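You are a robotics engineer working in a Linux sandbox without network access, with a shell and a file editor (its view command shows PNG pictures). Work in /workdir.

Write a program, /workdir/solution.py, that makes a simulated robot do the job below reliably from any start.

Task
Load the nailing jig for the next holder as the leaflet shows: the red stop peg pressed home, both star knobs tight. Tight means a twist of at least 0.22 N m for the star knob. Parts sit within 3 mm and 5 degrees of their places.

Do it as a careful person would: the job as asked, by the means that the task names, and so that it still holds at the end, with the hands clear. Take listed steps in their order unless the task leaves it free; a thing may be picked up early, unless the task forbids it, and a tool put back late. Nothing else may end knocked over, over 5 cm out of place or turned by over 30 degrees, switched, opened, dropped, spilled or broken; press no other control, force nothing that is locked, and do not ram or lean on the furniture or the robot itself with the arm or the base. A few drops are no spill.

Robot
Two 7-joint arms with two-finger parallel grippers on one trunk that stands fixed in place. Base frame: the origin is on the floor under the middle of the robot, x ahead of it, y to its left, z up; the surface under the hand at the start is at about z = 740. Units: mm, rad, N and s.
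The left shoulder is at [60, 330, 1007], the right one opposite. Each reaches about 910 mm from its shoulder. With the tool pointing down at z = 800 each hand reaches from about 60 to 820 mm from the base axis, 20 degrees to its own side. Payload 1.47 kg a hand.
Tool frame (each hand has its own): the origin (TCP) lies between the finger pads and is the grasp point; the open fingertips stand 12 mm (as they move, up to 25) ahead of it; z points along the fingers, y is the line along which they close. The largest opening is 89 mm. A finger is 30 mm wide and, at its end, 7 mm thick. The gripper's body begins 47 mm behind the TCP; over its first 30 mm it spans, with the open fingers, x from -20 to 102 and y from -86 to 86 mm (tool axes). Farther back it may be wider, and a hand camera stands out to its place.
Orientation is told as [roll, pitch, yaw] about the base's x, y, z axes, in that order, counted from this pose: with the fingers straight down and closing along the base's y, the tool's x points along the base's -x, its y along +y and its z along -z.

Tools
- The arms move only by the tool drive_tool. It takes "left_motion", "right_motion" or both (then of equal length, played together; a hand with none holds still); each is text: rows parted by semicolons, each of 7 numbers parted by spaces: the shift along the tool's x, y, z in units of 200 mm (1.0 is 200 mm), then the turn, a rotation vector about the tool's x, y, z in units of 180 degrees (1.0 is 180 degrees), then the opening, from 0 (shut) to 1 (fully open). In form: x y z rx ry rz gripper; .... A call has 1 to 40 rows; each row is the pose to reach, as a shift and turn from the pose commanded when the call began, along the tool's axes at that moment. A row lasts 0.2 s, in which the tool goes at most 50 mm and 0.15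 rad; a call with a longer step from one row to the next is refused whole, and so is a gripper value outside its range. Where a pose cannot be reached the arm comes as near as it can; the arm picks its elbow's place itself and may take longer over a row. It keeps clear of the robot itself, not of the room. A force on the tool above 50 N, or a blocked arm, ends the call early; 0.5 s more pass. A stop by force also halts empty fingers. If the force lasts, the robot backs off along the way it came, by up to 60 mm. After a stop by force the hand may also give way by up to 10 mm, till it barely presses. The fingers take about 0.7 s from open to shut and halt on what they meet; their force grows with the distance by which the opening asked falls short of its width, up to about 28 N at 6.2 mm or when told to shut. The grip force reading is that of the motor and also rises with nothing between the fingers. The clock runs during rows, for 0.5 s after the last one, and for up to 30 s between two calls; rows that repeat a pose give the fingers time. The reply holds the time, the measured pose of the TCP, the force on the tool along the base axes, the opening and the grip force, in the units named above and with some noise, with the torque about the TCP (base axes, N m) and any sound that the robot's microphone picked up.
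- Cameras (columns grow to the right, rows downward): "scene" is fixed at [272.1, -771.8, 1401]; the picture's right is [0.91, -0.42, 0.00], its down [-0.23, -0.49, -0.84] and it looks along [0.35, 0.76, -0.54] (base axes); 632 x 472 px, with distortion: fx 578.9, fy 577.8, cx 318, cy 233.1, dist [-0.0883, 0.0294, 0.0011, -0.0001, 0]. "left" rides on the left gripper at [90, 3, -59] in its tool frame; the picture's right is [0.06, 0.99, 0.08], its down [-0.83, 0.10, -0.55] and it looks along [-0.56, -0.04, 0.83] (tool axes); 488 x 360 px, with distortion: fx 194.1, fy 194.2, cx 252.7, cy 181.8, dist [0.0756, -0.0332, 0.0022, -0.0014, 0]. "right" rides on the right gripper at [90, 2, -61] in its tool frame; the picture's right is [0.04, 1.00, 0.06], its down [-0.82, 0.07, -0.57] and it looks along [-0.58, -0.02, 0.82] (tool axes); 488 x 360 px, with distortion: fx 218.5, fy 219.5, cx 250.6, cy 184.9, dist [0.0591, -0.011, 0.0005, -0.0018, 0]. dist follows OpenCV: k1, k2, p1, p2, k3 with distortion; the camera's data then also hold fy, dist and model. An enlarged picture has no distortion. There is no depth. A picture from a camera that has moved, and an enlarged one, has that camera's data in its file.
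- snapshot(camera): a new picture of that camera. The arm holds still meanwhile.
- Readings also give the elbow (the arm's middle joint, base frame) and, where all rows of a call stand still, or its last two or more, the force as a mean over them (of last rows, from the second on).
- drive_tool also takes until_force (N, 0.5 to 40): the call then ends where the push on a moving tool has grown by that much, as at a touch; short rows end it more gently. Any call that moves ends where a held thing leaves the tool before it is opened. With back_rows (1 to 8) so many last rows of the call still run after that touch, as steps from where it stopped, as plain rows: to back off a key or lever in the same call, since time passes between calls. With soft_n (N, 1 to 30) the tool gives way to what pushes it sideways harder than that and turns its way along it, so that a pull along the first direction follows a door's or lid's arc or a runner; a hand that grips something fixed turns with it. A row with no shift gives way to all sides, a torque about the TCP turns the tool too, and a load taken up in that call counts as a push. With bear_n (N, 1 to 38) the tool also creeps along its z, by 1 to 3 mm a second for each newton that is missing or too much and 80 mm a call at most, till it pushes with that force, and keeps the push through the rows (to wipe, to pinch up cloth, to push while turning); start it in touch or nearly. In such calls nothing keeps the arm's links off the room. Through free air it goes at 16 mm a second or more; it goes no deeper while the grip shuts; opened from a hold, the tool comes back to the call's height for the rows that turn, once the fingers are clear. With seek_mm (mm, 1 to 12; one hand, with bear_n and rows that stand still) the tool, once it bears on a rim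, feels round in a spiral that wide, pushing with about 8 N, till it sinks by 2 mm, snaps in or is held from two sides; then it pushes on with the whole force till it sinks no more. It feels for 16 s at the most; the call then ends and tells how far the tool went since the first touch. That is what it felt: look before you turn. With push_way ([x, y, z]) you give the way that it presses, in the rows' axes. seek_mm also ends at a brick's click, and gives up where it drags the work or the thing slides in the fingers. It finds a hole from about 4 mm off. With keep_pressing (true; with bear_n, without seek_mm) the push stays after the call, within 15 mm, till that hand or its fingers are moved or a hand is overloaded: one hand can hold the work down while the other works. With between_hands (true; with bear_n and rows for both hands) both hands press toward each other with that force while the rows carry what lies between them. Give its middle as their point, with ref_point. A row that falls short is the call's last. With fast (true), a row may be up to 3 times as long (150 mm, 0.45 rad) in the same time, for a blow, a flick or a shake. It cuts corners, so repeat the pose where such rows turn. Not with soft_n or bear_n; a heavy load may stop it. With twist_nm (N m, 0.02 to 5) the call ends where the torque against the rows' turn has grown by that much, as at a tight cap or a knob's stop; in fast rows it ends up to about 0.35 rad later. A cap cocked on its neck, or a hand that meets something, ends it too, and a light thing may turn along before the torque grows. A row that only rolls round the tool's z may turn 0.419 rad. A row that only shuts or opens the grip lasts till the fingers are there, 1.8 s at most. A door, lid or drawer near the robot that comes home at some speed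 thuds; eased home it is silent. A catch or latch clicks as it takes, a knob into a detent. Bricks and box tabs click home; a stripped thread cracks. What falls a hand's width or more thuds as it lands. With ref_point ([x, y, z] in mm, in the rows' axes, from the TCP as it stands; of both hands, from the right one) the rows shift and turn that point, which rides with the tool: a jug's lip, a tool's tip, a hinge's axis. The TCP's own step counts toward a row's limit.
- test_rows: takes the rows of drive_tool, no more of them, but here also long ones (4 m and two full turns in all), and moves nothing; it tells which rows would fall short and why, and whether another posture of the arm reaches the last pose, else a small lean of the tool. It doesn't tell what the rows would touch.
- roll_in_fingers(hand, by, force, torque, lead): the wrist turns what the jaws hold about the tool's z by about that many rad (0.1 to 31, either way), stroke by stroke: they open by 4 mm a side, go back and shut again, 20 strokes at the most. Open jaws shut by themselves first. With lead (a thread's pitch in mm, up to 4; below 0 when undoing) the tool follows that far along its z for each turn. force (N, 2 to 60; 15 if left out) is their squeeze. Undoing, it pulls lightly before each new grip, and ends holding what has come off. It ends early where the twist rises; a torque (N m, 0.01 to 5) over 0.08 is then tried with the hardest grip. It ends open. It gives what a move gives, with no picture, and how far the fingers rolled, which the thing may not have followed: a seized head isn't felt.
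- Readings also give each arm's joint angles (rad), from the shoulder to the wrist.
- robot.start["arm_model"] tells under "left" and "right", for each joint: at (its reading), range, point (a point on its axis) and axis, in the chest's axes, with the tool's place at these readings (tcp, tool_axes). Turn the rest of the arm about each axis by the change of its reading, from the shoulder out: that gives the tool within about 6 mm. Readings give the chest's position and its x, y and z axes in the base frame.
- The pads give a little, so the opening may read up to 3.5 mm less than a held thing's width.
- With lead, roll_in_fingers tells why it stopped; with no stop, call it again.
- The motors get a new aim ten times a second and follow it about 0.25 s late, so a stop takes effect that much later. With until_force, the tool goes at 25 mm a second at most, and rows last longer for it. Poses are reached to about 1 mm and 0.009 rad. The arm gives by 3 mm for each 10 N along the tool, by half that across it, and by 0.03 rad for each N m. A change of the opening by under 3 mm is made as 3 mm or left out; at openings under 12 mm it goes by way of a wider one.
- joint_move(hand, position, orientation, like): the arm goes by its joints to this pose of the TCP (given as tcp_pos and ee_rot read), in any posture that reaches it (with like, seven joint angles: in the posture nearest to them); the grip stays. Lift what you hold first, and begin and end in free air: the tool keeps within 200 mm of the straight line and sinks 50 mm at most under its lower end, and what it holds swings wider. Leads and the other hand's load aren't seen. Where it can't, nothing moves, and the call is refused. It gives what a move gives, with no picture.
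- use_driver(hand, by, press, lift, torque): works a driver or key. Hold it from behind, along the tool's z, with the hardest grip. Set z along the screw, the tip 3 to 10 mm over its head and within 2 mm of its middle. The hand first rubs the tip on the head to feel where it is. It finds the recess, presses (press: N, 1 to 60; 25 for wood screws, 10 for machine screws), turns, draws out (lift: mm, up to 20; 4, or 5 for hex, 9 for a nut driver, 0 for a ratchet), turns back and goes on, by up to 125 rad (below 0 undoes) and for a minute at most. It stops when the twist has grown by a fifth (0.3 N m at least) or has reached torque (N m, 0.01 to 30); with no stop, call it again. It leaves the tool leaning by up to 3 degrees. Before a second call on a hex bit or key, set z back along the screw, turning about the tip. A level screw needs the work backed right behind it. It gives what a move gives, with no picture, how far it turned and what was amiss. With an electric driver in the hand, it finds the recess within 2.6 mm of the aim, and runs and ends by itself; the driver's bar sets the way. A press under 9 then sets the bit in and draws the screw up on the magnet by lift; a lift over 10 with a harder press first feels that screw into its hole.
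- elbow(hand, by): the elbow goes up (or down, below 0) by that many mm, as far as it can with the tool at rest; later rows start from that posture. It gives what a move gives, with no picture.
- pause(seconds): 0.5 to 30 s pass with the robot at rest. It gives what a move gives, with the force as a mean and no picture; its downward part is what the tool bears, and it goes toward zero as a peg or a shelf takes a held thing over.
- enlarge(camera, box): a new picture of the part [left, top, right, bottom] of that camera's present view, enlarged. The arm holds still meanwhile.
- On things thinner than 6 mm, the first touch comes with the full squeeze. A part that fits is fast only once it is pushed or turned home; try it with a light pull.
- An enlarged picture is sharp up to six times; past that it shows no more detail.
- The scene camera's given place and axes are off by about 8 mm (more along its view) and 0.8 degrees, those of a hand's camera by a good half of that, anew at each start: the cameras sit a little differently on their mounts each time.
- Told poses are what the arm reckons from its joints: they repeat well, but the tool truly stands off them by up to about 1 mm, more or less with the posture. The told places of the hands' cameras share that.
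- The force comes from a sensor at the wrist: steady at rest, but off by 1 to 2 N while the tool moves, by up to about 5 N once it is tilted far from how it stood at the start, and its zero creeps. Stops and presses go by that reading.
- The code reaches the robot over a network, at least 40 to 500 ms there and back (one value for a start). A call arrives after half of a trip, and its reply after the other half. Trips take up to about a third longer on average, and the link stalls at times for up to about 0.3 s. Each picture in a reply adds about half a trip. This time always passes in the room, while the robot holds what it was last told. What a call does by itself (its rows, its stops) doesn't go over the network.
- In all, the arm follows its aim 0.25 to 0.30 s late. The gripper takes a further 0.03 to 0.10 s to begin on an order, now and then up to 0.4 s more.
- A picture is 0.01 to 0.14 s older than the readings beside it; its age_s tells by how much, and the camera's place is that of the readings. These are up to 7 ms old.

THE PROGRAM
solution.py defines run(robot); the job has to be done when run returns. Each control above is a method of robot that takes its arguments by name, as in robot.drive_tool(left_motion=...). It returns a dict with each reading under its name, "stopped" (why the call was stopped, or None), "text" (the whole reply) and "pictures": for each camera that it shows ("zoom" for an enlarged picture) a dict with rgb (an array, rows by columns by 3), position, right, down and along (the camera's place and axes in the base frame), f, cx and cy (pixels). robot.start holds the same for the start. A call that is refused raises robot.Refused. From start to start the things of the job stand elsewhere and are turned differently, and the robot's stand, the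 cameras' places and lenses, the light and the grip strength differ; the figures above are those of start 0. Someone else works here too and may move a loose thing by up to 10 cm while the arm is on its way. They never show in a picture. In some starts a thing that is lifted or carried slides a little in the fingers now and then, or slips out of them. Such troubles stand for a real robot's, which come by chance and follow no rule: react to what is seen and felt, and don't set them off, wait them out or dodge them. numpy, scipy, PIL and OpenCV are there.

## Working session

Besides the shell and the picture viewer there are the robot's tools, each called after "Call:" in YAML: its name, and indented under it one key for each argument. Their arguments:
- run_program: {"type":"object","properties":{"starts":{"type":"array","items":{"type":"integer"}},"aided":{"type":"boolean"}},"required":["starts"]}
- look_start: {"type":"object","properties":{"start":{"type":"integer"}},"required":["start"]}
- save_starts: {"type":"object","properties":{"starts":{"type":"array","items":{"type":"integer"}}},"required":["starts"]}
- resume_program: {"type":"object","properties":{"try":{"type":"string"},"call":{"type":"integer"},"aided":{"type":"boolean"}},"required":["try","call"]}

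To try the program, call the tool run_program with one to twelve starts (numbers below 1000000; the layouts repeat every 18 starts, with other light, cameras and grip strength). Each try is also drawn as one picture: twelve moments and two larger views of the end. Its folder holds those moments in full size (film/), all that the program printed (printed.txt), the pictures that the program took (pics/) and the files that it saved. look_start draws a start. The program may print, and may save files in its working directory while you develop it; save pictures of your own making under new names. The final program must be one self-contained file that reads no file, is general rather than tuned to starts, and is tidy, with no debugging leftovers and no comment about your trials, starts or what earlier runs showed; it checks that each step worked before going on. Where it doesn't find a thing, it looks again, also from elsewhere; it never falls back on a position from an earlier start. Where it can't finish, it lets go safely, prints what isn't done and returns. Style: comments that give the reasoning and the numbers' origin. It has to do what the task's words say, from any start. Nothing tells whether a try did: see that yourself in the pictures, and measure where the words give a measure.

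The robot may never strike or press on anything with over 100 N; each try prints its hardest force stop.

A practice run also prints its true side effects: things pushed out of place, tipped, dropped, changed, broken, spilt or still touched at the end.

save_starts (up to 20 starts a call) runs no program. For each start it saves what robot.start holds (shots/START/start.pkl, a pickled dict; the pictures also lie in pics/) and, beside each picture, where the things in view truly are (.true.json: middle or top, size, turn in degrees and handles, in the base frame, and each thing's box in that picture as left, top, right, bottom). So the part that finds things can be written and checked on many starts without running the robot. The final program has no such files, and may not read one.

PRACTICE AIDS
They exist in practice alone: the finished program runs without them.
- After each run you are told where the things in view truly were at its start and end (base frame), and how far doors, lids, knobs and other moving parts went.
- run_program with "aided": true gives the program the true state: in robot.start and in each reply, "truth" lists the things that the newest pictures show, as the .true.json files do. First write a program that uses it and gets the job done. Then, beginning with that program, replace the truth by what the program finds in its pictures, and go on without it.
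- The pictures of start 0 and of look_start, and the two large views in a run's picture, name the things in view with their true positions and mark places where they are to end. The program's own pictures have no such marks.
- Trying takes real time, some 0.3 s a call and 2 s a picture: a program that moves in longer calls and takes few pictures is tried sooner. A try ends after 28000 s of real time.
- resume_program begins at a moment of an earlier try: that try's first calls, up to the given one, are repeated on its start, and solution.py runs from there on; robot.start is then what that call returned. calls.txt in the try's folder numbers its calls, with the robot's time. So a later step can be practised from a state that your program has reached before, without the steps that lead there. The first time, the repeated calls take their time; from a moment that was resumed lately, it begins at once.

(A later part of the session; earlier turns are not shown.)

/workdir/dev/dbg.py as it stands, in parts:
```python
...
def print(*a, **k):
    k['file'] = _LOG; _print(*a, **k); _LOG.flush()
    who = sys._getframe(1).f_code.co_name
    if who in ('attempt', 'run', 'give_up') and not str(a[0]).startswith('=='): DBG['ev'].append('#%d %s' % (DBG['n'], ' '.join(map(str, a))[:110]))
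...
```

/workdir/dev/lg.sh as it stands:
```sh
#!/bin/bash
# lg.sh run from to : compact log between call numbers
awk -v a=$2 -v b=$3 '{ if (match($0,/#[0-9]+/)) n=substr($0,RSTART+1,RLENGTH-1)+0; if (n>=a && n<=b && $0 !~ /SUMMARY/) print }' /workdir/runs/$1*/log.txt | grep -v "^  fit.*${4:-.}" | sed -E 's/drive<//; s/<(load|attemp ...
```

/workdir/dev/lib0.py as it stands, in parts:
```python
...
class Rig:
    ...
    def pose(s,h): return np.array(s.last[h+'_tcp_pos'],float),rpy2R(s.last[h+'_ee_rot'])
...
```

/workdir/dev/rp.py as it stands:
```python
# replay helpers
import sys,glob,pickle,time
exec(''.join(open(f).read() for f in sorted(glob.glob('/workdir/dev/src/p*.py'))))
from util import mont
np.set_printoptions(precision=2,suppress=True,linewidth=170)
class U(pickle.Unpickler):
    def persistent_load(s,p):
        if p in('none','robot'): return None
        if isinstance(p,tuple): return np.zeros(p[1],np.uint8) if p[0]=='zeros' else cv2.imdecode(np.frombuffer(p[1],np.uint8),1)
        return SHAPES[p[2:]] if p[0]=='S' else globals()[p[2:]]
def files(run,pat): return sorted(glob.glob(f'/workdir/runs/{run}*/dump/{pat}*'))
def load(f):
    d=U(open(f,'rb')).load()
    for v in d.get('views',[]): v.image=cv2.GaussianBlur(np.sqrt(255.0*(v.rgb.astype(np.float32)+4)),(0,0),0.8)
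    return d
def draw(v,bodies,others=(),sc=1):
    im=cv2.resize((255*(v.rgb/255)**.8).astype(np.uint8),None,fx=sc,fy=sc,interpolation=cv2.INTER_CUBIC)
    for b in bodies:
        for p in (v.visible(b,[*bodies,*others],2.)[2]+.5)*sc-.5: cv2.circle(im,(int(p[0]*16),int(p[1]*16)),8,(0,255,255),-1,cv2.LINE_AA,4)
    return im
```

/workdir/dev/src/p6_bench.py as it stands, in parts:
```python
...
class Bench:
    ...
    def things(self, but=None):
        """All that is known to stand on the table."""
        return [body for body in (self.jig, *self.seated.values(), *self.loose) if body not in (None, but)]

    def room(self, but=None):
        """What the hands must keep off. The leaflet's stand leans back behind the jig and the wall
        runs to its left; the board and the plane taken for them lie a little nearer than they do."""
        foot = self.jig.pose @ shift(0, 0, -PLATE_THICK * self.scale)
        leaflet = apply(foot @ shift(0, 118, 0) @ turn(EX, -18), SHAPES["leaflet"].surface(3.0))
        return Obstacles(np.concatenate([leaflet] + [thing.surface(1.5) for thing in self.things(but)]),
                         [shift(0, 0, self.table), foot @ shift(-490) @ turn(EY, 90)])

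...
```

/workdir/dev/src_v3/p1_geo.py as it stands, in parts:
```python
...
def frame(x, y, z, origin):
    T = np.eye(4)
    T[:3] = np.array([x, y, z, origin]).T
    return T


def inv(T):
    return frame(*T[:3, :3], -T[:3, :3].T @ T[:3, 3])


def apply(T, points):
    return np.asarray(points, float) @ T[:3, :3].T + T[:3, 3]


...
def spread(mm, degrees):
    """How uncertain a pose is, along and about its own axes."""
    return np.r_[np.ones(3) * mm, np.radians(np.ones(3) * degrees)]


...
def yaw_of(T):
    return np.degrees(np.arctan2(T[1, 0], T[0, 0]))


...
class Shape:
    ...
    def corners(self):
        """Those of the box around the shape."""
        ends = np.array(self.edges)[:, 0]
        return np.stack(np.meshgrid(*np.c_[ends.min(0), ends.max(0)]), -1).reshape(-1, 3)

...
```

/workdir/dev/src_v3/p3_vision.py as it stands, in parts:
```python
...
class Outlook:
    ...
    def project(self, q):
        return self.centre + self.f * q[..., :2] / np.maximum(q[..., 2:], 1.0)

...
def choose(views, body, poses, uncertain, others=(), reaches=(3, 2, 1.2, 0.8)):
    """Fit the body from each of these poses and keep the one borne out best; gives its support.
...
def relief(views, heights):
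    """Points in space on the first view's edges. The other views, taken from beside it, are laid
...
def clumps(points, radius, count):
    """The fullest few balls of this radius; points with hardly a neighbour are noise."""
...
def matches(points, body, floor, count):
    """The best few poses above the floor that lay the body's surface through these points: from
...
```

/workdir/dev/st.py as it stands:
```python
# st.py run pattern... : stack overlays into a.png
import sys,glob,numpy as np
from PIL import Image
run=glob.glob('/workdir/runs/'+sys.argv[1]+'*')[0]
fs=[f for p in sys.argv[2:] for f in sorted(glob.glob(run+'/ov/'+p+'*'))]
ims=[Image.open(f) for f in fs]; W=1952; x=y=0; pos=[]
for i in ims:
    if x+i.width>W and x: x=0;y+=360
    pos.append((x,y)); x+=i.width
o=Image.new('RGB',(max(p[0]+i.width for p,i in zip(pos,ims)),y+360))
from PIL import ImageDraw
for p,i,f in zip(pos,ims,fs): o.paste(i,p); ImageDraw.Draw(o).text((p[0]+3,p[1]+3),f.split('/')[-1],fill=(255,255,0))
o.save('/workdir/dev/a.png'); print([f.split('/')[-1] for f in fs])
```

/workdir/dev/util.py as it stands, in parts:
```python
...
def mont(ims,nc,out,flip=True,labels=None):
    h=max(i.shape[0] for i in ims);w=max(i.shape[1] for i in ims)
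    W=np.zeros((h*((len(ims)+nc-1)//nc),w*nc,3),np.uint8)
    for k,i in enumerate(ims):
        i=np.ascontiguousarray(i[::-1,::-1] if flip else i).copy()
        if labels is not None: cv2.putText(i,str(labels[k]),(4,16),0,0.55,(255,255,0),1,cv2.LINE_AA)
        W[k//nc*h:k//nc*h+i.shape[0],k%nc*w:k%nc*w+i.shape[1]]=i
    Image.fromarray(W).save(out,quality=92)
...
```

```bash
cd /workdir/dev && for s in 16 0 5 14 15 17 19; do echo start $s; grep -h "twist_nm\|'by'" /workdir/runs/019_start$s/log.txt | sed -E 's/ +/ /g; s/tighten[^ ]* //; s/drive<//; s/\[[^]]* ([0-9.]+) ?\] yaw/z\1 yaw/; s/tilt [0-9.]+ F \[[^]]*\]//; s/\{.by[^}]*\}/ROLL/; s/; the commanded pose.*//; s/M \[ ?[-0-9.]+ +[-0-9.]+ /M[/' | cut -c1-250 | head -$([ $s = 16 ] && echo 30 || echo 6); done
```

```text
start 16
 #316 t492 l z878.3 yaw -79.7  M[0.02] op 33.2 gf 28.1 {'twist_nm': 0.27} 
 #317 t565 l z875.9 yaw 92.9  M[0.01] op 50.5 gf 0.0 ROLL fingers rolled: 19.757 | strokes: 8 | stopped: the twist at the wrist rose to the torque asked for
 #319 t571 l z875.9 yaw 85.7  M[0.11] op 33.2 gf 27.7 {'twist_nm': 0.27} 
 #320 t586 l z876.1 yaw 95.4  M[0.01] op 49.6 gf 0.1 ROLL fingers rolled: 0.838 | strokes: 2 | stopped: the twist at the wrist rose to the torque asked for
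 #322 t594 l z876.2 yaw 88.6  M[0.11] op 32.5 gf 27.9 {'twist_nm': 0.27} 
 #323 t607 l z875.9 yaw 41.6  M[0. ] op 48.7 gf 0.0 ROLL fingers rolled: 0.489 | strokes: 2 | stopped: the twist at the wrist rose to the torque asked for
 #325 t615 l z875.9 yaw 34.6  M[0.14] op 32.9 gf 28.0 {'twist_nm': 0.27} 
 #326 t627 l z875.9 yaw 0.2  M[0. ] op 48.7 gf 0.1 ROLL fingers rolled: 0.471 | strokes: 2 | stopped: the twist at the wrist rose to the torque asked for
 #328 t636 l z875.9 yaw -6.6  M[0.09] op 32.9 gf 27.6 {'twist_nm': 0.27} 
 #329 t657 l z875.7 yaw 137.0  M[0.01] op 48.7 gf 0.1 ROLL fingers rolled: 0.314 | strokes: 2 | stopped: the twist at the wrist rose to the torque asked for
 #331 t665 l z875.8 yaw 130.3  M[0.09] op 32.9 gf 27.7 {'twist_nm': 0.27} 
 #344 t692 l z872.6 yaw -98.9  M[0.11] op 33.2 gf 27.7 {'twist_nm': 0.27} 
 #345 t707 l z872.4 yaw -101.8  M[0.01] op 49.6 gf 0.1 ROLL fingers rolled: 0.82 | strokes: 2 | stopped: the twist at the wrist rose to the torque asked for
 #347 t716 l z872.4 yaw -108.9  M[0.09] op 32.5 gf 27.8 {'twist_nm': 0.27} 
 #348 t729 l z872.4 yaw -146.5  M[0. ] op 48.4 gf 0.1 ROLL fingers rolled: 0.367 | strokes: 2 | stopped: the twist at the wrist rose to the torque asked for
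 #350 t739 l z872.4 yaw -153.2  M[0.11] op 32.5 gf 27.9 {'twist_nm': 0.27} 
 #351 t754 l z872.5 yaw -140.5  M[0. ] op 48.4 gf 0.1 ROLL fingers rolled: 0.593 | strokes: 2 | stopped: the twist at the wrist rose to the torque asked for
 #353 t764 l z872.5 yaw -147.2  M[0.15] op 32.5 gf 28.0 {'twist_nm': 0.27} 
 #354 t776 l z872.5 yaw 179.2  M[0. ] op 48.4 gf 0.1 ROLL fingers rolled: 0.314 | strokes: 2 | stopped: the twist at the wrist rose to the torque asked for
 #356 t779 l z872.5 yaw 178.4  M[0.08] op 32.5 gf 27.8 {'twist_nm': 0.27} stopped in row 5 (left hand): the torque grew by the amount asked
 #396 t861 r z875.8 yaw -36.3  M[0.02] op 33.2 gf 27.9 {'twist_nm': 0.27} 
 #397 t927 r z872.2 yaw 33.1  M[0.01] op 50.5 gf 0.1 ROLL fingers rolled: 20.769 | strokes: 7
 #399 t933 r z872.3 yaw 26.2  M[0.02] op 33.2 gf 28.1 {'twist_nm': 0.27} 
 #400 t978 r z871.6 yaw 84.1  M[0.01] op 49.6 gf 0.0 ROLL fingers rolled: 5.236 | strokes: 5 | stopped: the twist at the wrist rose to the torque asked for
 #402 t987 r z871.6 yaw 77.8  M[-0.02] op 32.5 gf 28.5 {'twist_nm': 0.27} stopped in row 23 (right hand): the torque grew by the amount asked
 #414 t1008 l z870.4 yaw -48.1  M[0.02] op 33.2 gf 27.7 {'twist_nm': 0.27} stopped in row 12 (left hand): the torque grew by the amount asked
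start 0
 #328 t613 l z879.6 yaw -70.4  M[0.04] op 35.6 gf 27.8 {'twist_nm': 0.27} 
 #329 t679 l z875.2 yaw -20.3  M[0.01] op 53.2 gf 0.0 ROLL fingers rolled: 21.118 | strokes: 7
 #331 t687 l z875.2 yaw -27.3  M[0.03] op 35.1 gf 27.7 {'twist_nm': 0.27} 
 #332 t722 l z873.4 yaw 151.8  M[0. ] op 52.9 gf 0.0 ROLL fingers rolled: 3.875 | strokes: 4 | stopped: the twist at the wrist rose to the torque asked for
 #334 t725 l z873.4 yaw 151.9  M[-0.1 ] op 34.8 gf 27.8 {'twist_nm': 0.27} stopped in row 4 (left hand): the torque grew by the amount asked
 #375 t820 r z878.9 yaw -26.1  M[0.02] op 35.6 gf 28.6 {'twist_nm': 0.27} 
start 5
 #305 t491 l z875.8 yaw -72.6  M[0.04] op 33.9 gf 27.6 {'twist_nm': 0.27} 
 #306 t557 l z872.2 yaw -23.2  M[0. ] op 50.8 gf 0.0 ROLL fingers rolled: 21.118 | strokes: 7
 #308 t564 l z872.3 yaw -30.2  M[0.01] op 33.9 gf 28.1 {'twist_nm': 0.27} 
 #309 t609 l z871.4 yaw 179.9  M[-0.01] op 51.1 gf 0.0 ROLL fingers rolled: 6.562 | strokes: 5 | stopped: the twist at the wrist rose to the torque asked for
 #311 t613 l z871.3 yaw 179.5  M[0.15] op 32.9 gf 28.0 {'twist_nm': 0.27} stopped in row 5 (left hand): the torque grew by the amount asked
 #351 t696 r z876.1 yaw -28.2  M[0.04] op 33.9 gf 27.8 {'twist_nm': 0.27} 
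start 14
 #324 t515 l z885.2 yaw -64.0  M[0. ] op 34.0 gf 28.2 {'twist_nm': 0.27} 
 #325 t580 l z879.6 yaw -14.9  M[0.01] op 50.8 gf 0.1 ROLL fingers rolled: 21.118 | strokes: 7
 #327 t587 l z879.9 yaw -22.2  M[0.05] op 34.0 gf 27.6 {'twist_nm': 0.27} 
 #328 t655 l z875.7 yaw 136.7  M[0.02] op 50.8 gf 0.1 ROLL fingers rolled: 13.317 | strokes: 7 | stopped: the twist at the wrist rose to the torque asked for
 #330 t660 l z875.7 yaw 135.1  M[0.13] op 32.8 gf 27.8 {'twist_nm': 0.27} stopped in row 9 (left hand): the torque grew by the amount asked
 #370 t742 r z885.6 yaw -20.2  M[0.02] op 34.0 gf 27.7 {'twist_nm': 0.27} 
start 15
 #310 t554 l z882.3 yaw -71.3  M[0.04] op 32.9 gf 27.9 {'twist_nm': 0.27} 
 #311 t620 l z879.2 yaw -21.5  M[0.02] op 48.8 gf 0.0 ROLL fingers rolled: 21.118 | strokes: 7
 #313 t627 l z879.2 yaw -28.6  M[0.05] op 32.9 gf 27.9 {'twist_nm': 0.27} 
 #314 t685 l z877.4 yaw 44.7  M[0.02] op 49.2 gf 0.1 ROLL fingers rolled: 11.502 | strokes: 6 | stopped: the twist at the wrist rose to the torque asked for
 #316 t692 l z877.3 yaw 41.7  M[0.05] op 31.8 gf 28.2 {'twist_nm': 0.27} stopped in row 14 (left hand): the torque grew by the amount asked
 #357 t786 r z882.3 yaw -27.0  M[0.05] op 32.9 gf 28.3 {'twist_nm': 0.27} 
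start 17
 #360 t594 l z878.3 yaw -69.0  M[0.03] op 35.3 gf 25.7 {'twist_nm': 0.27} stops so far: 1, the hardest at 50 N
 #361 t660 l z874.5 yaw -19.1  M[0. ] op 52.5 gf 0.0 ROLL stops so far: 1, the hardest at 50 N | fingers rolled: 21.118 | strokes: 7
 #363 t667 l z874.6 yaw -25.8  M[0.03] op 35.6 gf 26.1 {'twist_nm': 0.27} stops so far: 1, the hardest at 50 N
 #364 t714 l z871.4 yaw 77.9  M[0. ] op 53.1 gf 0.1 ROLL stops so far: 1, the hardest at 50 N | fingers rolled: 8.36 | strokes: 5 | stopped: the twist at the wrist rose to the torque asked for
 #366 t717 l z871.2 yaw 77.6  M[0.03] op 34.0 gf 25.9 {'twist_nm': 0.27} stops so far: 1, the hardest at 50 N | stopped in row 4 (left hand): the torque grew by the amount asked
 #406 t804 r z878.5 yaw -24.8  M[0.04] op 35.3 gf 25.6 {'twist_nm': 0.27} stops so far: 1, the hardest at 50 N
start 19
 #315 t534 l z876.2 yaw -68.4  M[0.04] op 33.9 gf 28.0 {'twist_nm': 0.27} 
 #316 t600 l z872.1 yaw -18.7  M[0.01] op 51.3 gf 0.0 ROLL fingers rolled: 21.118 | strokes: 7
 #318 t607 l z872.1 yaw -25.8  M[0.04] op 33.9 gf 28.4 {'twist_nm': 0.27} 
 #319 t644 l z869.5 yaw 117.3  M[0.01] op 50.7 gf 0.1 ROLL fingers rolled: 4.782 | strokes: 4 | stopped: the twist at the wrist rose to the torque asked for
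 #321 t647 l z869.5 yaw 116.8  M[-0.15] op 32.7 gf 27.7 {'twist_nm': 0.27} stopped in row 4 (left hand): the torque grew by the amount asked
 #361 t733 r z877. yaw -24.6  M[0.05] op 33.9 gf 27.2 {'twist_nm': 0.27} 
```

```bash
cd /workdir/dev && ./lg.sh 019_start16 184 284 | grep -v "travel\|sight\|take\|WAY" | cut -c1-170; python st.py 019_start16 '*examine_face' '*measure_guide' '*examine_guide'
```

```text
 see #186 measure face 0.63 at [687.4 6.6 852.2] yaw -89.1 moved [-0.04 -0.17 0.16] [0.19 -0.15 -0.08] 
 #187 t291 r go<lower [687.8 -3.8 866.2] yaw -89.0 tilt 0.1 F [-0.4 0. -0.3] op 78.7 uf5 
 #188 t295 r feel<lower [687.9 -4.4 846.5] yaw -89.0 tilt 0.2 F [-0.3 0. 0.6] op 78.7 uf5 r16 TOUCH
 #189 t296 r open_to<release [687.9 -4.4 846.4] yaw -89.0 tilt 0.2 F [-0.3 -0.2 0.2] op 88.7 
 #190 t298 r go<release [688. -4.2 886.6] yaw -89.0 tilt 0.2 F [-0.1 -0.3 0.1] op 88.7 
 see #194 examine face 0.56 at [687.1 5.1 832.1] yaw -88.9 moved [0.29 -0.7 -0.79] [0.3 -0.33 0.3] 
 EXAMINE #194 face slat (array([0.66, -0.48, -0.02]), '0.4')
== step 5 seat the stop peg call #194 cpu 55
 #198 t310 l open_to<pick<fetch [547.1 148.5 903.9] yaw -59.9 tilt 9.8 F [0.1 0.3 0.] op 61.1 
 #207 t321 l go<pick<fetch [549.5 143. 885.7] yaw -58.9 tilt 9.8 F [0.4 -0.1 -0.7] op 36.9 uf35 
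 see #213 measure peg 0.68 at [628.9 5.4 889.5] yaw 61.0 moved [-0.09 0.13 -0.22] [0.16 0. 0.08] 
 #214 t336 l go<lower [622.5 4.2 859.3] yaw 0.9 tilt 10.1 F [0.3 0.2 -0.5] op 36.9 uf8 
 see #218 measure peg 0.63 at [626.6 4.3 779.4] yaw 61.2 moved [-0.08 0.06 0.] [0.05 0.04 0.08] 
 #219 t338 l go<lower [623.1 5. 859.] yaw 0.9 tilt 10.1 F [0.2 0.2 -0.5] op 36.9 uf8 
 #220 t342 l feel<lower [623.2 5.4 847.3] yaw 1.1 tilt 10.2 F [0. 0. -0.1] op 36.9 uf8 r14 TOUCH
 #221 t343 l open_to<release [621.8 5. 847.1] yaw 0.6 tilt 10.2 F [0.3 0.2 -0.1] op 61.1 
 #222 t345 l go<release [615.2 5.1 887.] yaw 0.6 tilt 10.2 F [0.3 0.2 -0.2] op 61.1 
 see #226 examine peg 0.61 at [626.9 4.6 767.1] yaw 61.5 moved [-0.3 0.49 -0.16] [0.13 0.13 0.24] 
 EXAMINE #226 stop peg (array([0.03, 0.27, 4.92]), '0.3')
== step 6 press the stop peg home call #226 cpu 59
 #229 t355 l open_to<press [626.6 4.4 900.7] yaw -74.0 tilt 0.2 F [-0.2 0.1 -0.4] op 0.0 
 #230 t356 l go<press [626.7 4.6 878.7] yaw -74.0 tilt 0.3 F [-0.1 0.2 -0.2] op 0.0 uf3 
 #231 t360 l feel<press [627.2 4.3 866.7] yaw -74.0 tilt 0.2 F [0. 0.5 0.5] op 0.0 uf3 r12 TOUCH
 #232 t361 l rest_force<press [626.2 4.9 867.] yaw -74.0 tilt 0.1 F [0.3 0.4 0.8] op 0.0 
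 #233 t362 l press [627. 4.4 866.5] yaw -74.0 tilt 0.1 F [0.1 0.3 3.8] op 0.0 
 #234 t363 l press [628. 4.5 866.7] yaw -74.0 tilt 0.3 F [-0.7 1.2 8.4] op 0.0 
 #235 t364 l press [628.1 4.2 866.2] yaw -74.0 tilt 0.3 F [-1.1 1.8 11.8] op 0.0 
 #236 t366 l press [628.5 4.6 865.2] yaw -73.9 tilt 0.3 F [-1.1 1.8 14.8] op 0.0 
 #237 t367 l press [627.6 4.6 861.5] yaw -73.9 tilt 0.2 F [-2.1 2.1 14.9] op 0.0 heard: snap
 #238 t368 l press [627.7 4.6 861.5] yaw -73.9 tilt 0.3 F [-3.8 2.1 19.4] op 0.0 
 #239 t370 l press [627.7 4.7 861.6] yaw -73.9 tilt 0.5 F [-4. 2.3 22.7] op 0.0 
 #240 t371 l press [627.7 4.6 861.5] yaw -73.9 tilt 0.7 F [-4.3 3.1 27.4] op 0.0 
 #241 t372 l press [627.6 4.7 861.5] yaw -73.9 tilt 0.9 F [-4.4 3.3 31.1] op 0.0 
 #242 t373 l press [627.5 4.8 861.5] yaw -73.9 tilt 1.1 F [-5.1 3.6 35.9] op 0.0 
 #243 t374 l press [627.3 4.9 861.5] yaw -73.9 tilt 1.2 F [-5.2 3.6 39.2] op 0.0 
 #244 t376 l press [627.3 4.9 861.5] yaw -73.9 tilt 1.4 F [-5.1 3.4 40.9] op 0.0 
 #245 t378 l go<press [627. 4.7 865.9] yaw -73.9 tilt 0.4 F [0.3 0.2 -0.3] op 0.0 
 #246 t379 l go<press [626.8 4.7 906.2] yaw -73.9 tilt 0.4 F [0. 0.3 -0.2] op 0.0 
 #247 t381 l open_to<press [626.7 4.7 906.1] yaw -73.9 tilt 0.4 F [-0.2 0.1 -0.2] op 60.1 
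 see #251 examine peg 0.52 at [627.9 5.2 762.4] yaw 61.8 moved [0.27 0.01 -4.9] [-0.41 -0.46 0.26] 
 EXAMINE #251 stop peg (array([-0.18, 0.39, 0.01]), '0.6')
== step 7 seat the nail guide call #251 cpu 60
 #254 t391 r open_to<pick<fetch [744.1 -214.1 894.2] yaw -87.8 tilt 10.0 F [-0.1 -0.4 0.] op 41.2 
 #263 t404 r go<pick<fetch [744.2 -209.6 819.7] yaw -87.9 tilt 10.3 F [0.1 -0.2 -2.] op 16.7 uf35 
 see #269 measure guide 0.67 at [687. 5.2 880.4] yaw -88.8 moved [-0.07 0.12 0.11] [-0.19 -0.1 0.1] 
 #270 t410 r go<lower [688.2 2.4 890.8] yaw -88.9 tilt 10.5 F [-0.1 -0.4 -2.] op 16.7 uf6 
 see #274 measure guide 0.69 at [688.2 6.3 854.4] yaw -88.8 moved [0.03 -0.01 0.06] [0.05 0.1 0.04] 
 #275 t413 r go<lower [688.1 2.5 891.1] yaw -89.5 tilt 10.5 F [-0.1 -0.2 -2.] op 16.7 uf6 
 #276 t416 r feel<lower [688.2 2. 873.4] yaw -89.5 tilt 10.5 F [0.2 0.2 3.6] op 16.7 uf6 
 #277 t419 r open_to<release [687.8 3.4 872.6] yaw -89.3 tilt 10.8 F [-0.1 -0.3 -0.1] op 40.3 
 #278 t421 r go<release [688.4 -5.4 909.4] yaw -89.3 tilt 10.4 F [-0.2 -0.5 -0.2] op 40.3 
 see #282 examine guide 0.66 at [688.4 5. 838.] yaw -89.3 moved [0.95 0.3 1.18] [1.71 -0.41 0.05] 
 EXAMINE #282 nail guide (array([0.98, 0.45, 1.69]), '1.9')
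== step 8 seat the left knob call #282 cpu 63
['194_examine_face_42.jpg', '269_measure_guide_51.jpg', '274_measure_guide_52.jpg', '282_examine_guide_53.jpg']
```

View /workdir/dev/a.png

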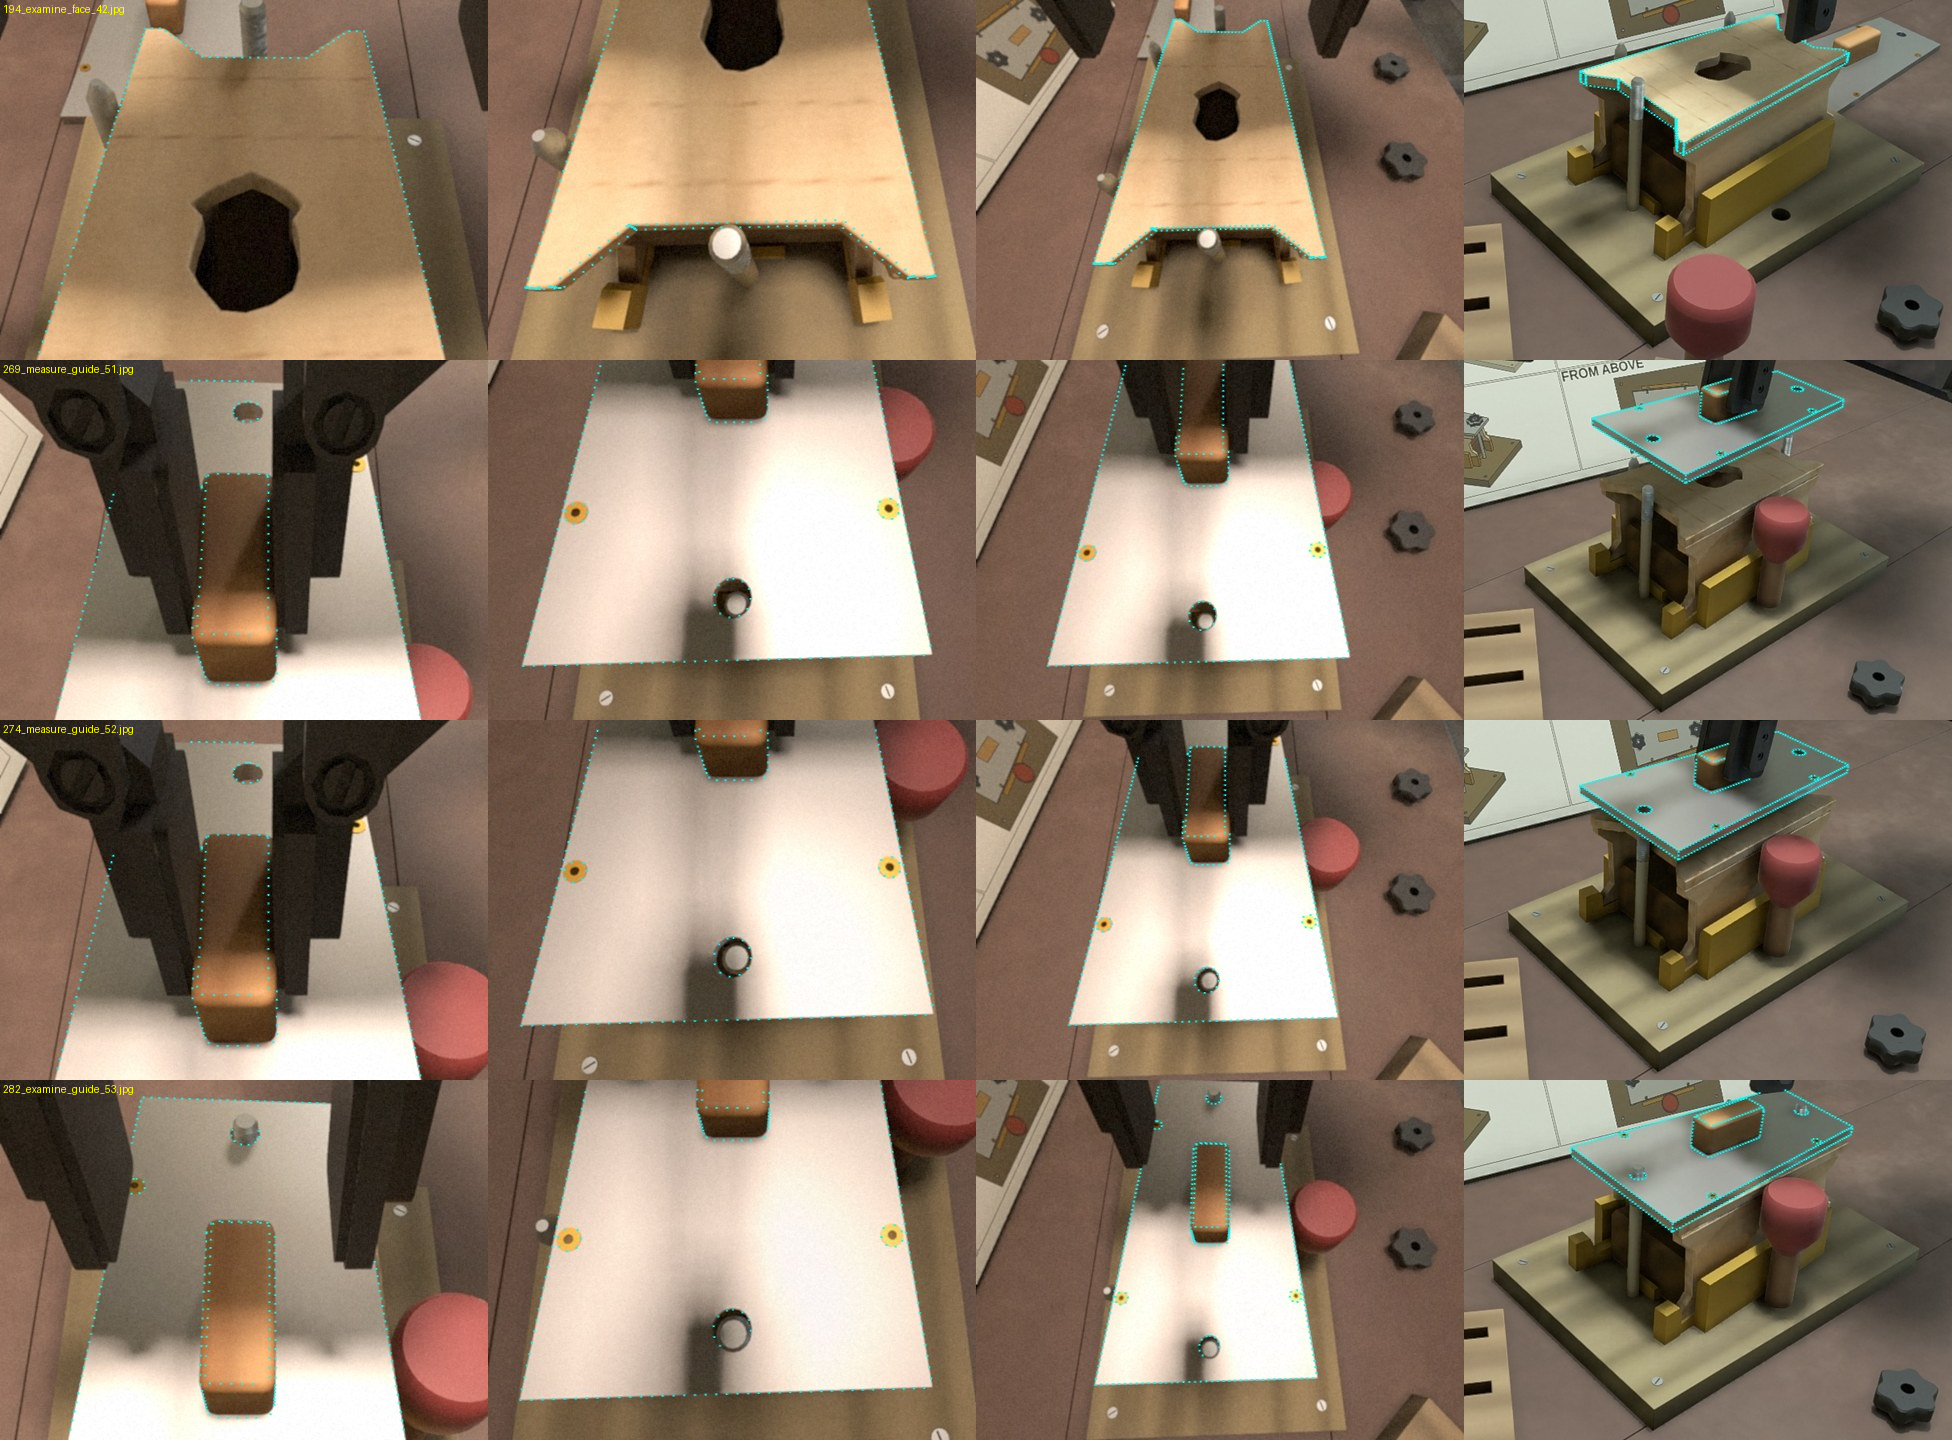

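```bash
cd /workdir/dev && for s in 0 5 14 15 16 17 19; do echo -n "start $s: "; grep -h "twist_nm" /workdir/runs/019_start$s/log.txt | sed -E 's/.* ([lr]) drive.*twist_nm.: 0.27\}(.*stopped in row ([0-9]+))?.*/\1\3/' | tr '\n' ' '; echo; done
cat > t.py <<'E'
from rp import *
ims=[]
for f in files('019_start17','*relief*'):
    d=load(f); views=d['views']; job=d['job']; kind=d['kind']
    t=time.time(); P=relief(views,d['heights']); 
    Q=P[(P[:,2]>job.table+3.5)&(job.room().tree.query(P)[0]>4)]
    print(f[-25:],len(P),len(Q),time.time()-t, 'table',job.table,np.median(P[P[:,2]<job.table+4,2]))
    body=job.body(kind,np.eye(4)); others=job.things()
    v=views[0]; im=draw(v,[])
    for p,z in zip(v.project(apply(inv(v.camera),Q)),Q[:,2]-job.table):
        c=cv2.applyColorMap(np.uint8([[min(z*3.5,255)]]),cv2.COLORMAP_JET)[0,0,::-1]; im[int(p[1]),int(p[0])]=c
    ims.append(im)
    for clump in list(clumps(Q,np.ptp(body.shape.corners(),axis=0).max()/2,3)):
        poses=matches(clump,body,job.table,8)
        s=poses and choose(views[:3],body,poses,spread(3,3),others,(4,3,2,1.2))
        print(len(clump),clump.mean(0),s,body.pose[:3,3],body.pose[:3,2],yaw_of(body.pose))
        ims.append(draw(v,[body],others))
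mont(ims,4,'a.png')
E
python t.py; ./lg.sh 019_start17 88 96
```

```text
start 0: l l l4 r r r5 l3 
start 5: l l l5 r r r4 l4 
start 14: l l l9 r r r4 r4 l l4 
start 15: l l l14 r r r5 l l4 
start 16: l l l l l l l l l l l5 r r r23 l12 
start 17: l l l4 r r r4 l l4 
start 19: l l l4 r r r4 l l4 
/dump/067_relief_core.pkl 2997 1042 1.975006103515625 table 738.0464881780274 737.0464881780274
862 [ 550.73 -205.81  781.8 ] 0.053040475 [ 560.65 -216.3   805.02] [-0.07  0.27 -0.96] -87.22960737921055
50 [ 682.35 -152.96  743.15] [] [ 560.65 -216.3   805.02] [-0.07  0.27 -0.96] -87.22960737921055
/dump/078_relief_core.pkl 3726 1534 1.419264554977417 table 738.0464881780274 739.0464881780274
1374 [ 546.8  -220.85  784.27] 0.18214764 [ 558.46 -228.62  802.47] [ 0.01  0.27 -0.96] -86.73486429274809
92 [ 684.5  -157.05  743.69] [] [ 558.46 -228.62  802.47] [ 0.01  0.27 -0.96] -86.73486429274809
/dump/089_relief_core.pkl 2101 827 1.5043761730194092 table 738.0464881780274 739.0464881780274
656 [ 543.89 -207.1   780.59] 0.13063972 [ 535.68 -204.35  737.18] [0.07 0.01 1.  ] 177.78171344283209
 #88 t144 r go<scour<stock [447.3 -250.5 947.8] yaw -15.9 tilt 0.0 F [0. 0.3 -0.3] op 0.0 
 see #91 sight core 0.36 at [554.1 -211.8 743.] yaw 102.4 moved [-6.64 2.07 3.81] [-0.62 0.05 0.07] 
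 #92 t151 r swing<travel<visit<survey [539.8 -120. 1060.] yaw -20.1 tilt 0.1 F [0.2 0.4 -0.4] op 0.0 
 see #94 sight core 0.58 at [559.3 -230.4 738.3] yaw -87.3 moved [-0.38 0.8 0.16] [-0.1 0.2 0.14] 
 #95 t155 r swing<travel<visit<review [652.2 1.6 939.1] yaw -10.1 tilt 0.1 F [-0.1 0.1 -0.3] op 0.0 
 WAY straight ('right', 'cost 1.2', 'w 21.5 op 45.5', 'tips', array([0. , 0. , 43.6]), 'tilt 0 yaw -87') cpu 0.2
 #96 t158 r swing<travel<pick<fetch [560.4 -229.4 897.] yaw -87.3 tilt 0.3 F [0.4 0.3 -0.2] op 0.0 
```

View /workdir/dev/a.png

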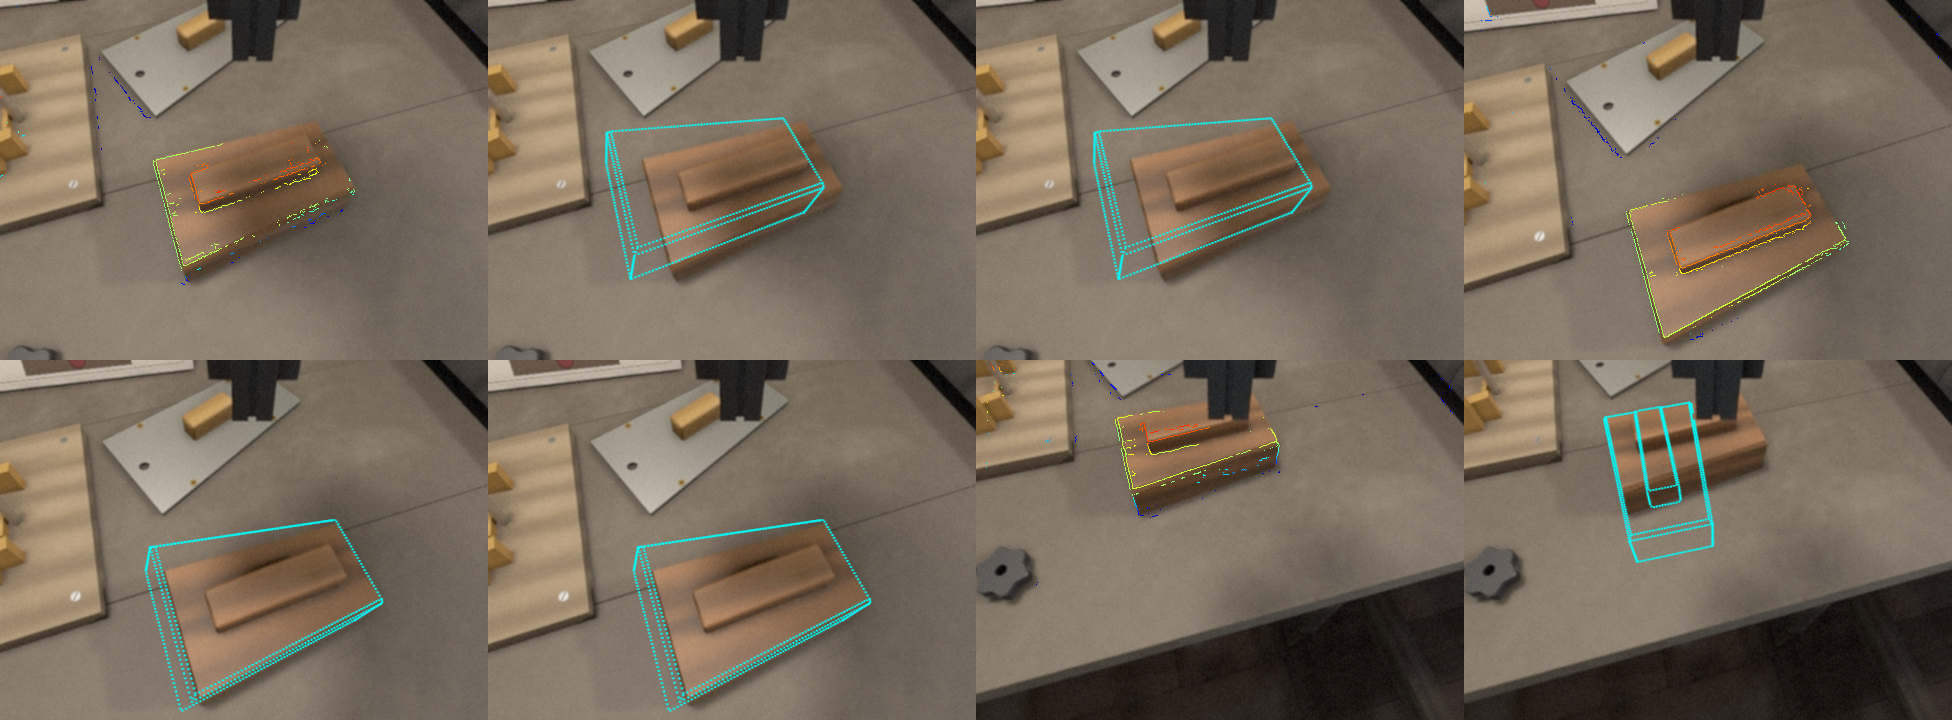

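```bash
cd /workdir/dev && for s in 14 15 17 19; do grep -h "'by'" /workdir/runs/019_start$s/log.txt | tail -1 | sed -E 's/.*(fingers rolled.*)/\1/' | cut -c1-100; done
cat > t.py <<'E'
from rp import *
def matches(points, body, floor, count, N=200, w0=12):
    surface = body.shape.surface(1.5) * body.scale
    tree, points = cKDTree(surface), points[::len(points) // 120 + 1]
    turns = Rotation.random(N, 0).as_matrix()
    origins = points.mean(0) - turns @ surface.mean(0)
    origins[:,2] = np.percentile(points[:,2],97) - (turns[:,2] @ surface[::11].T).max(1)
    for width in np.geomspace(w0, 1.5, 50):
        distances, nearest = tree.query((points - origins[:, None]) @ turns, eps=0.2)
        weights = 1 / (1 + (distances / width) ** 2) ** 2
        shares = (weights / weights.sum(1, keepdims=True))[..., None]
        seen, own = (shares * points).sum(1), (shares * surface[nearest]).sum(1)
        U, _, V = np.linalg.svd((shares * (points - seen[:, None])).transpose(0, 2, 1) @ surface[nearest])
        U[..., 2] *= np.linalg.det(U @ V)[:, None]
        turns = U @ V
        origins = seen - np.einsum("nij,nj->ni", turns, own)
    found = []
    for k in np.argsort(-weights.sum(1)):
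        pose = frame(*turns[k].T, origins[k])
        spots = apply(pose, surface[::23])
        if (len(found) < count and spots[:, 2].min() > floor - 5
                and all(tree.query(apply(inv(other), spots))[0].max() > 4 for other in found)):
            found.append(pose); print('   ',weights[k].mean().round(2),pose[:3,3],pose[:3,2],round(yaw_of(pose)))
    return found
for f in files('019_start17','*relief*'):
    d=load(f); views=d['views']; job=d['job']; kind=d['kind']
    P=relief(views,d['heights']); 
    Q=P[(P[:,2]>job.table+3.5)&(job.room().tree.query(P)[0]>4)]
    body=job.body(kind,np.eye(4)); others=job.things()
    for clump in list(clumps(Q,np.ptp(body.shape.corners(),axis=0).max()/2,1)):
      for w0 in (12,30):
        t=time.time();poses=matches(clump,body,job.table,4,w0=w0); t=time.time()-t
        s=poses and choose(views[:3],body,poses,spread(3,3),others,(4,3,2,1.2))
        print(len(clump),w0,t,s,body.pose[:3,3],body.pose[:3,2],yaw_of(body.pose))
E
python t.py
```

```text
fingers rolled: 0.017 | strokes: 2 | stopped: the twist at the wrist rose to the torque asked for
fingers rolled: 0.157 | strokes: 2 | stopped: the twist at the wrist rose to the torque asked for
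fingers rolled: 0.017 | strokes: 2 | stopped: the twist at the wrist rose to the torque asked for
fingers rolled: 0.017 | strokes: 2 | stopped: the twist at the wrist rose to the torque asked for
    0.53 [ 559.75 -229.45  737.64] [-0.01 -0.03  1.  ] -87
    0.37 [ 550.82 -202.78  738.22] [0.   0.03 1.  ] 177
    0.35 [ 561.05 -202.45  738.18] [-0.    0.03  1.  ] 6
    0.35 [ 551.21 -225.45  736.88] [ 0.02 -0.01  1.  ] -98
862 12 1.3193683624267578 0.4724332 [ 558.69 -230.05  739.06] [0. 0. 1.] -87.22202492236305
    0.53 [ 560.04 -229.68  737.93] [-0.01 -0.03  1.  ] -87
    0.47 [ 559.24 -224.09  739.03] [-0.    0.04  1.  ] -86
    0.35 [ 555.31 -215.52  737.11] [0.01 0.   1.  ] -93
    0.34 [ 560.58 -202.09  737.87] [0.01 0.02 1.  ] 12
862 30 1.3543124198913574 0.47280234 [ 558.7  -230.06  739.05] [0. 0. 1.] -87.22352882974708
    0.41 [ 559.29 -227.4   744.38] [ 0.01 -0.15  0.99] -87
    0.36 [ 557.57 -219.41  746.5 ] [-0.    0.22  0.98] 102
    0.35 [ 558.02 -219.61  745.95] [-0.01  0.21  0.98] -86
    0.31 [ 549.05 -233.59  738.54] [ 0.02 -0.    1.  ] -66
1374 12 1.2667219638824463 0.49490786 [ 559.15 -229.95  739.08] [0. 0. 1.] -87.17354688181592
    0.41 [ 558.99 -227.48  744.22] [ 0.02 -0.15  0.99] -87
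    0.36 [ 557.74 -219.9   746.04] [0.   0.21 0.98] -86
    0.34 [ 558.61 -220.86  746.12] [-0.02  0.2   0.98] 101
    0.34 [ 555.63 -227.19  737.28] [ 0.05 -0.    1.  ] 92
1374 30 1.2721080780029297 0.49328282 [ 559.05 -229.95  739.1 ] [0. 0. 1.] -87.16381061249808
    0.54 [ 557.89 -230.04  739.4 ] [ 0.01 -0.02  1.  ] -87
    0.39 [ 554.85 -225.9   740.43] [0.09 0.08 0.99] 104
    0.36 [ 552.1  -200.47  738.86] [0.03 0.05 1.  ] 105
    0.35 [ 539.97 -228.46  739.7 ] [ 0. -0.  1.] 82
656 12 1.3833482265472412 0.5653207 [ 558.32 -230.18  738.98] [ 0.01 -0.    1.  ] -87.1004935539747
    0.54 [ 557.89 -230.04  739.4 ] [ 0.01 -0.02  1.  ] -87
    0.41 [ 551.7  -227.86  738.86] [0.05 0.01 1.  ] -81
    0.35 [ 555.23 -225.19  740.94] [0.09 0.08 0.99] 104
    0.35 [ 549.89 -202.93  739.9 ] [ 0.01 -0.03  1.  ] 8
656 30 1.3663339614868164 0.56727004 [ 558.32 -230.18  738.98] [ 0.01 -0.    1.  ] -87.10104235808092
```

```bash
cd /workdir/dev && for s in 0 5 14 15 17 19; do echo start $s; grep -h -B1 "twist_nm" /workdir/runs/019_start$s/log.txt | grep -v '^--' | sed -E 's/ +/ /g; s/.* ([lr]) drive<([a-z_]*).* yaw ([-0-9.]+).*M \[ ?[-0-9.]+ +[-0-9.]+ +([-0-9.]+) ?\] op ([0-9.]+)(.*row ([0-9]+))?.*/\1 \2 y\3 M\4 op\5 row\7/' | paste - - | sed -n '3p;6,9p'; done
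```

```text
start 0
l open_to y151.8 M0.08 op35.1 row	l tighten y151.9 M-0.1 op34.8 row4
r open_to y-150.0 M-0.14 op34.3 row	r tighten y-150.3 M-0.19 op34.3 row5
l open_to y-69.2 M0.12 op35.6 row	l tighten y-69.7 M-0.11 op35.6 row3
start 5
l open_to y179.9 M0.15 op33.2 row	l tighten y179.5 M0.15 op32.9 row5
r open_to y-177.4 M0.18 op33.2 row	r tighten y-178.0 M0.2 op33.2 row4
l open_to y-45.9 M-0.19 op33.9 row	l tighten y-46.4 M-0.15 op33.9 row4
start 14
l open_to y136.7 M0.03 op32.8 row	l tighten y135.1 M0.13 op32.8 row9
r open_to y-176.3 M0.02 op32.8 row	r tighten y-176.9 M-0.02 op32.8 row4
r open_to y-41.4 M0.05 op34.0 row	r tighten y-42.0 M-0.06 op34.0 row4
l open_to y-89.4 M0.03 op34.0 row	l tighten y-96.3 M0.18 op34.0 row
l open_to y-113.4 M0. op32.8 row	l tighten y-114.1 M-0.03 op32.8 row4
start 15
l open_to y44.7 M0.11 op31.8 row	l tighten y41.7 M0.05 op31.8 row14
r open_to y116.6 M0. op31.8 row	r tighten y116.2 M-0.04 op31.4 row5
l open_to y-61.6 M0.11 op32.9 row	l tighten y-68.6 M0.19 op32.9 row
l open_to y-79.7 M0. op31.8 row	l tighten y-80.0 M0.03 op31.4 row4
start 17
l open_to y77.8 M-0.08 op34.0 row	l tighten y77.6 M0.03 op34.0 row4
r open_to y128.7 M-0.05 op34.3 row	r tighten y128.3 M-0.11 op34.3 row4
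l open_to y-88.9 M-0.05 op35.3 row	l tighten y-95.8 M0.17 op35.3 row
l open_to y-103.1 M0.07 op34.0 row	l tighten y-103.4 M0.01 op34.0 row4
start 19
l open_to y117.3 M0.04 op32.7 row	l tighten y116.8 M-0.15 op32.7 row4
r open_to y-156.9 M-0.01 op33.3 row	r tighten y-157.3 M0.2 op32.7 row4
l open_to y-79.4 M0.04 op33.9 row	l tighten y-86.1 M0.15 op33.9 row
l open_to y-96.0 M0.05 op33.3 row	l tighten y-96.5 M0.03 op33.3 row4
```

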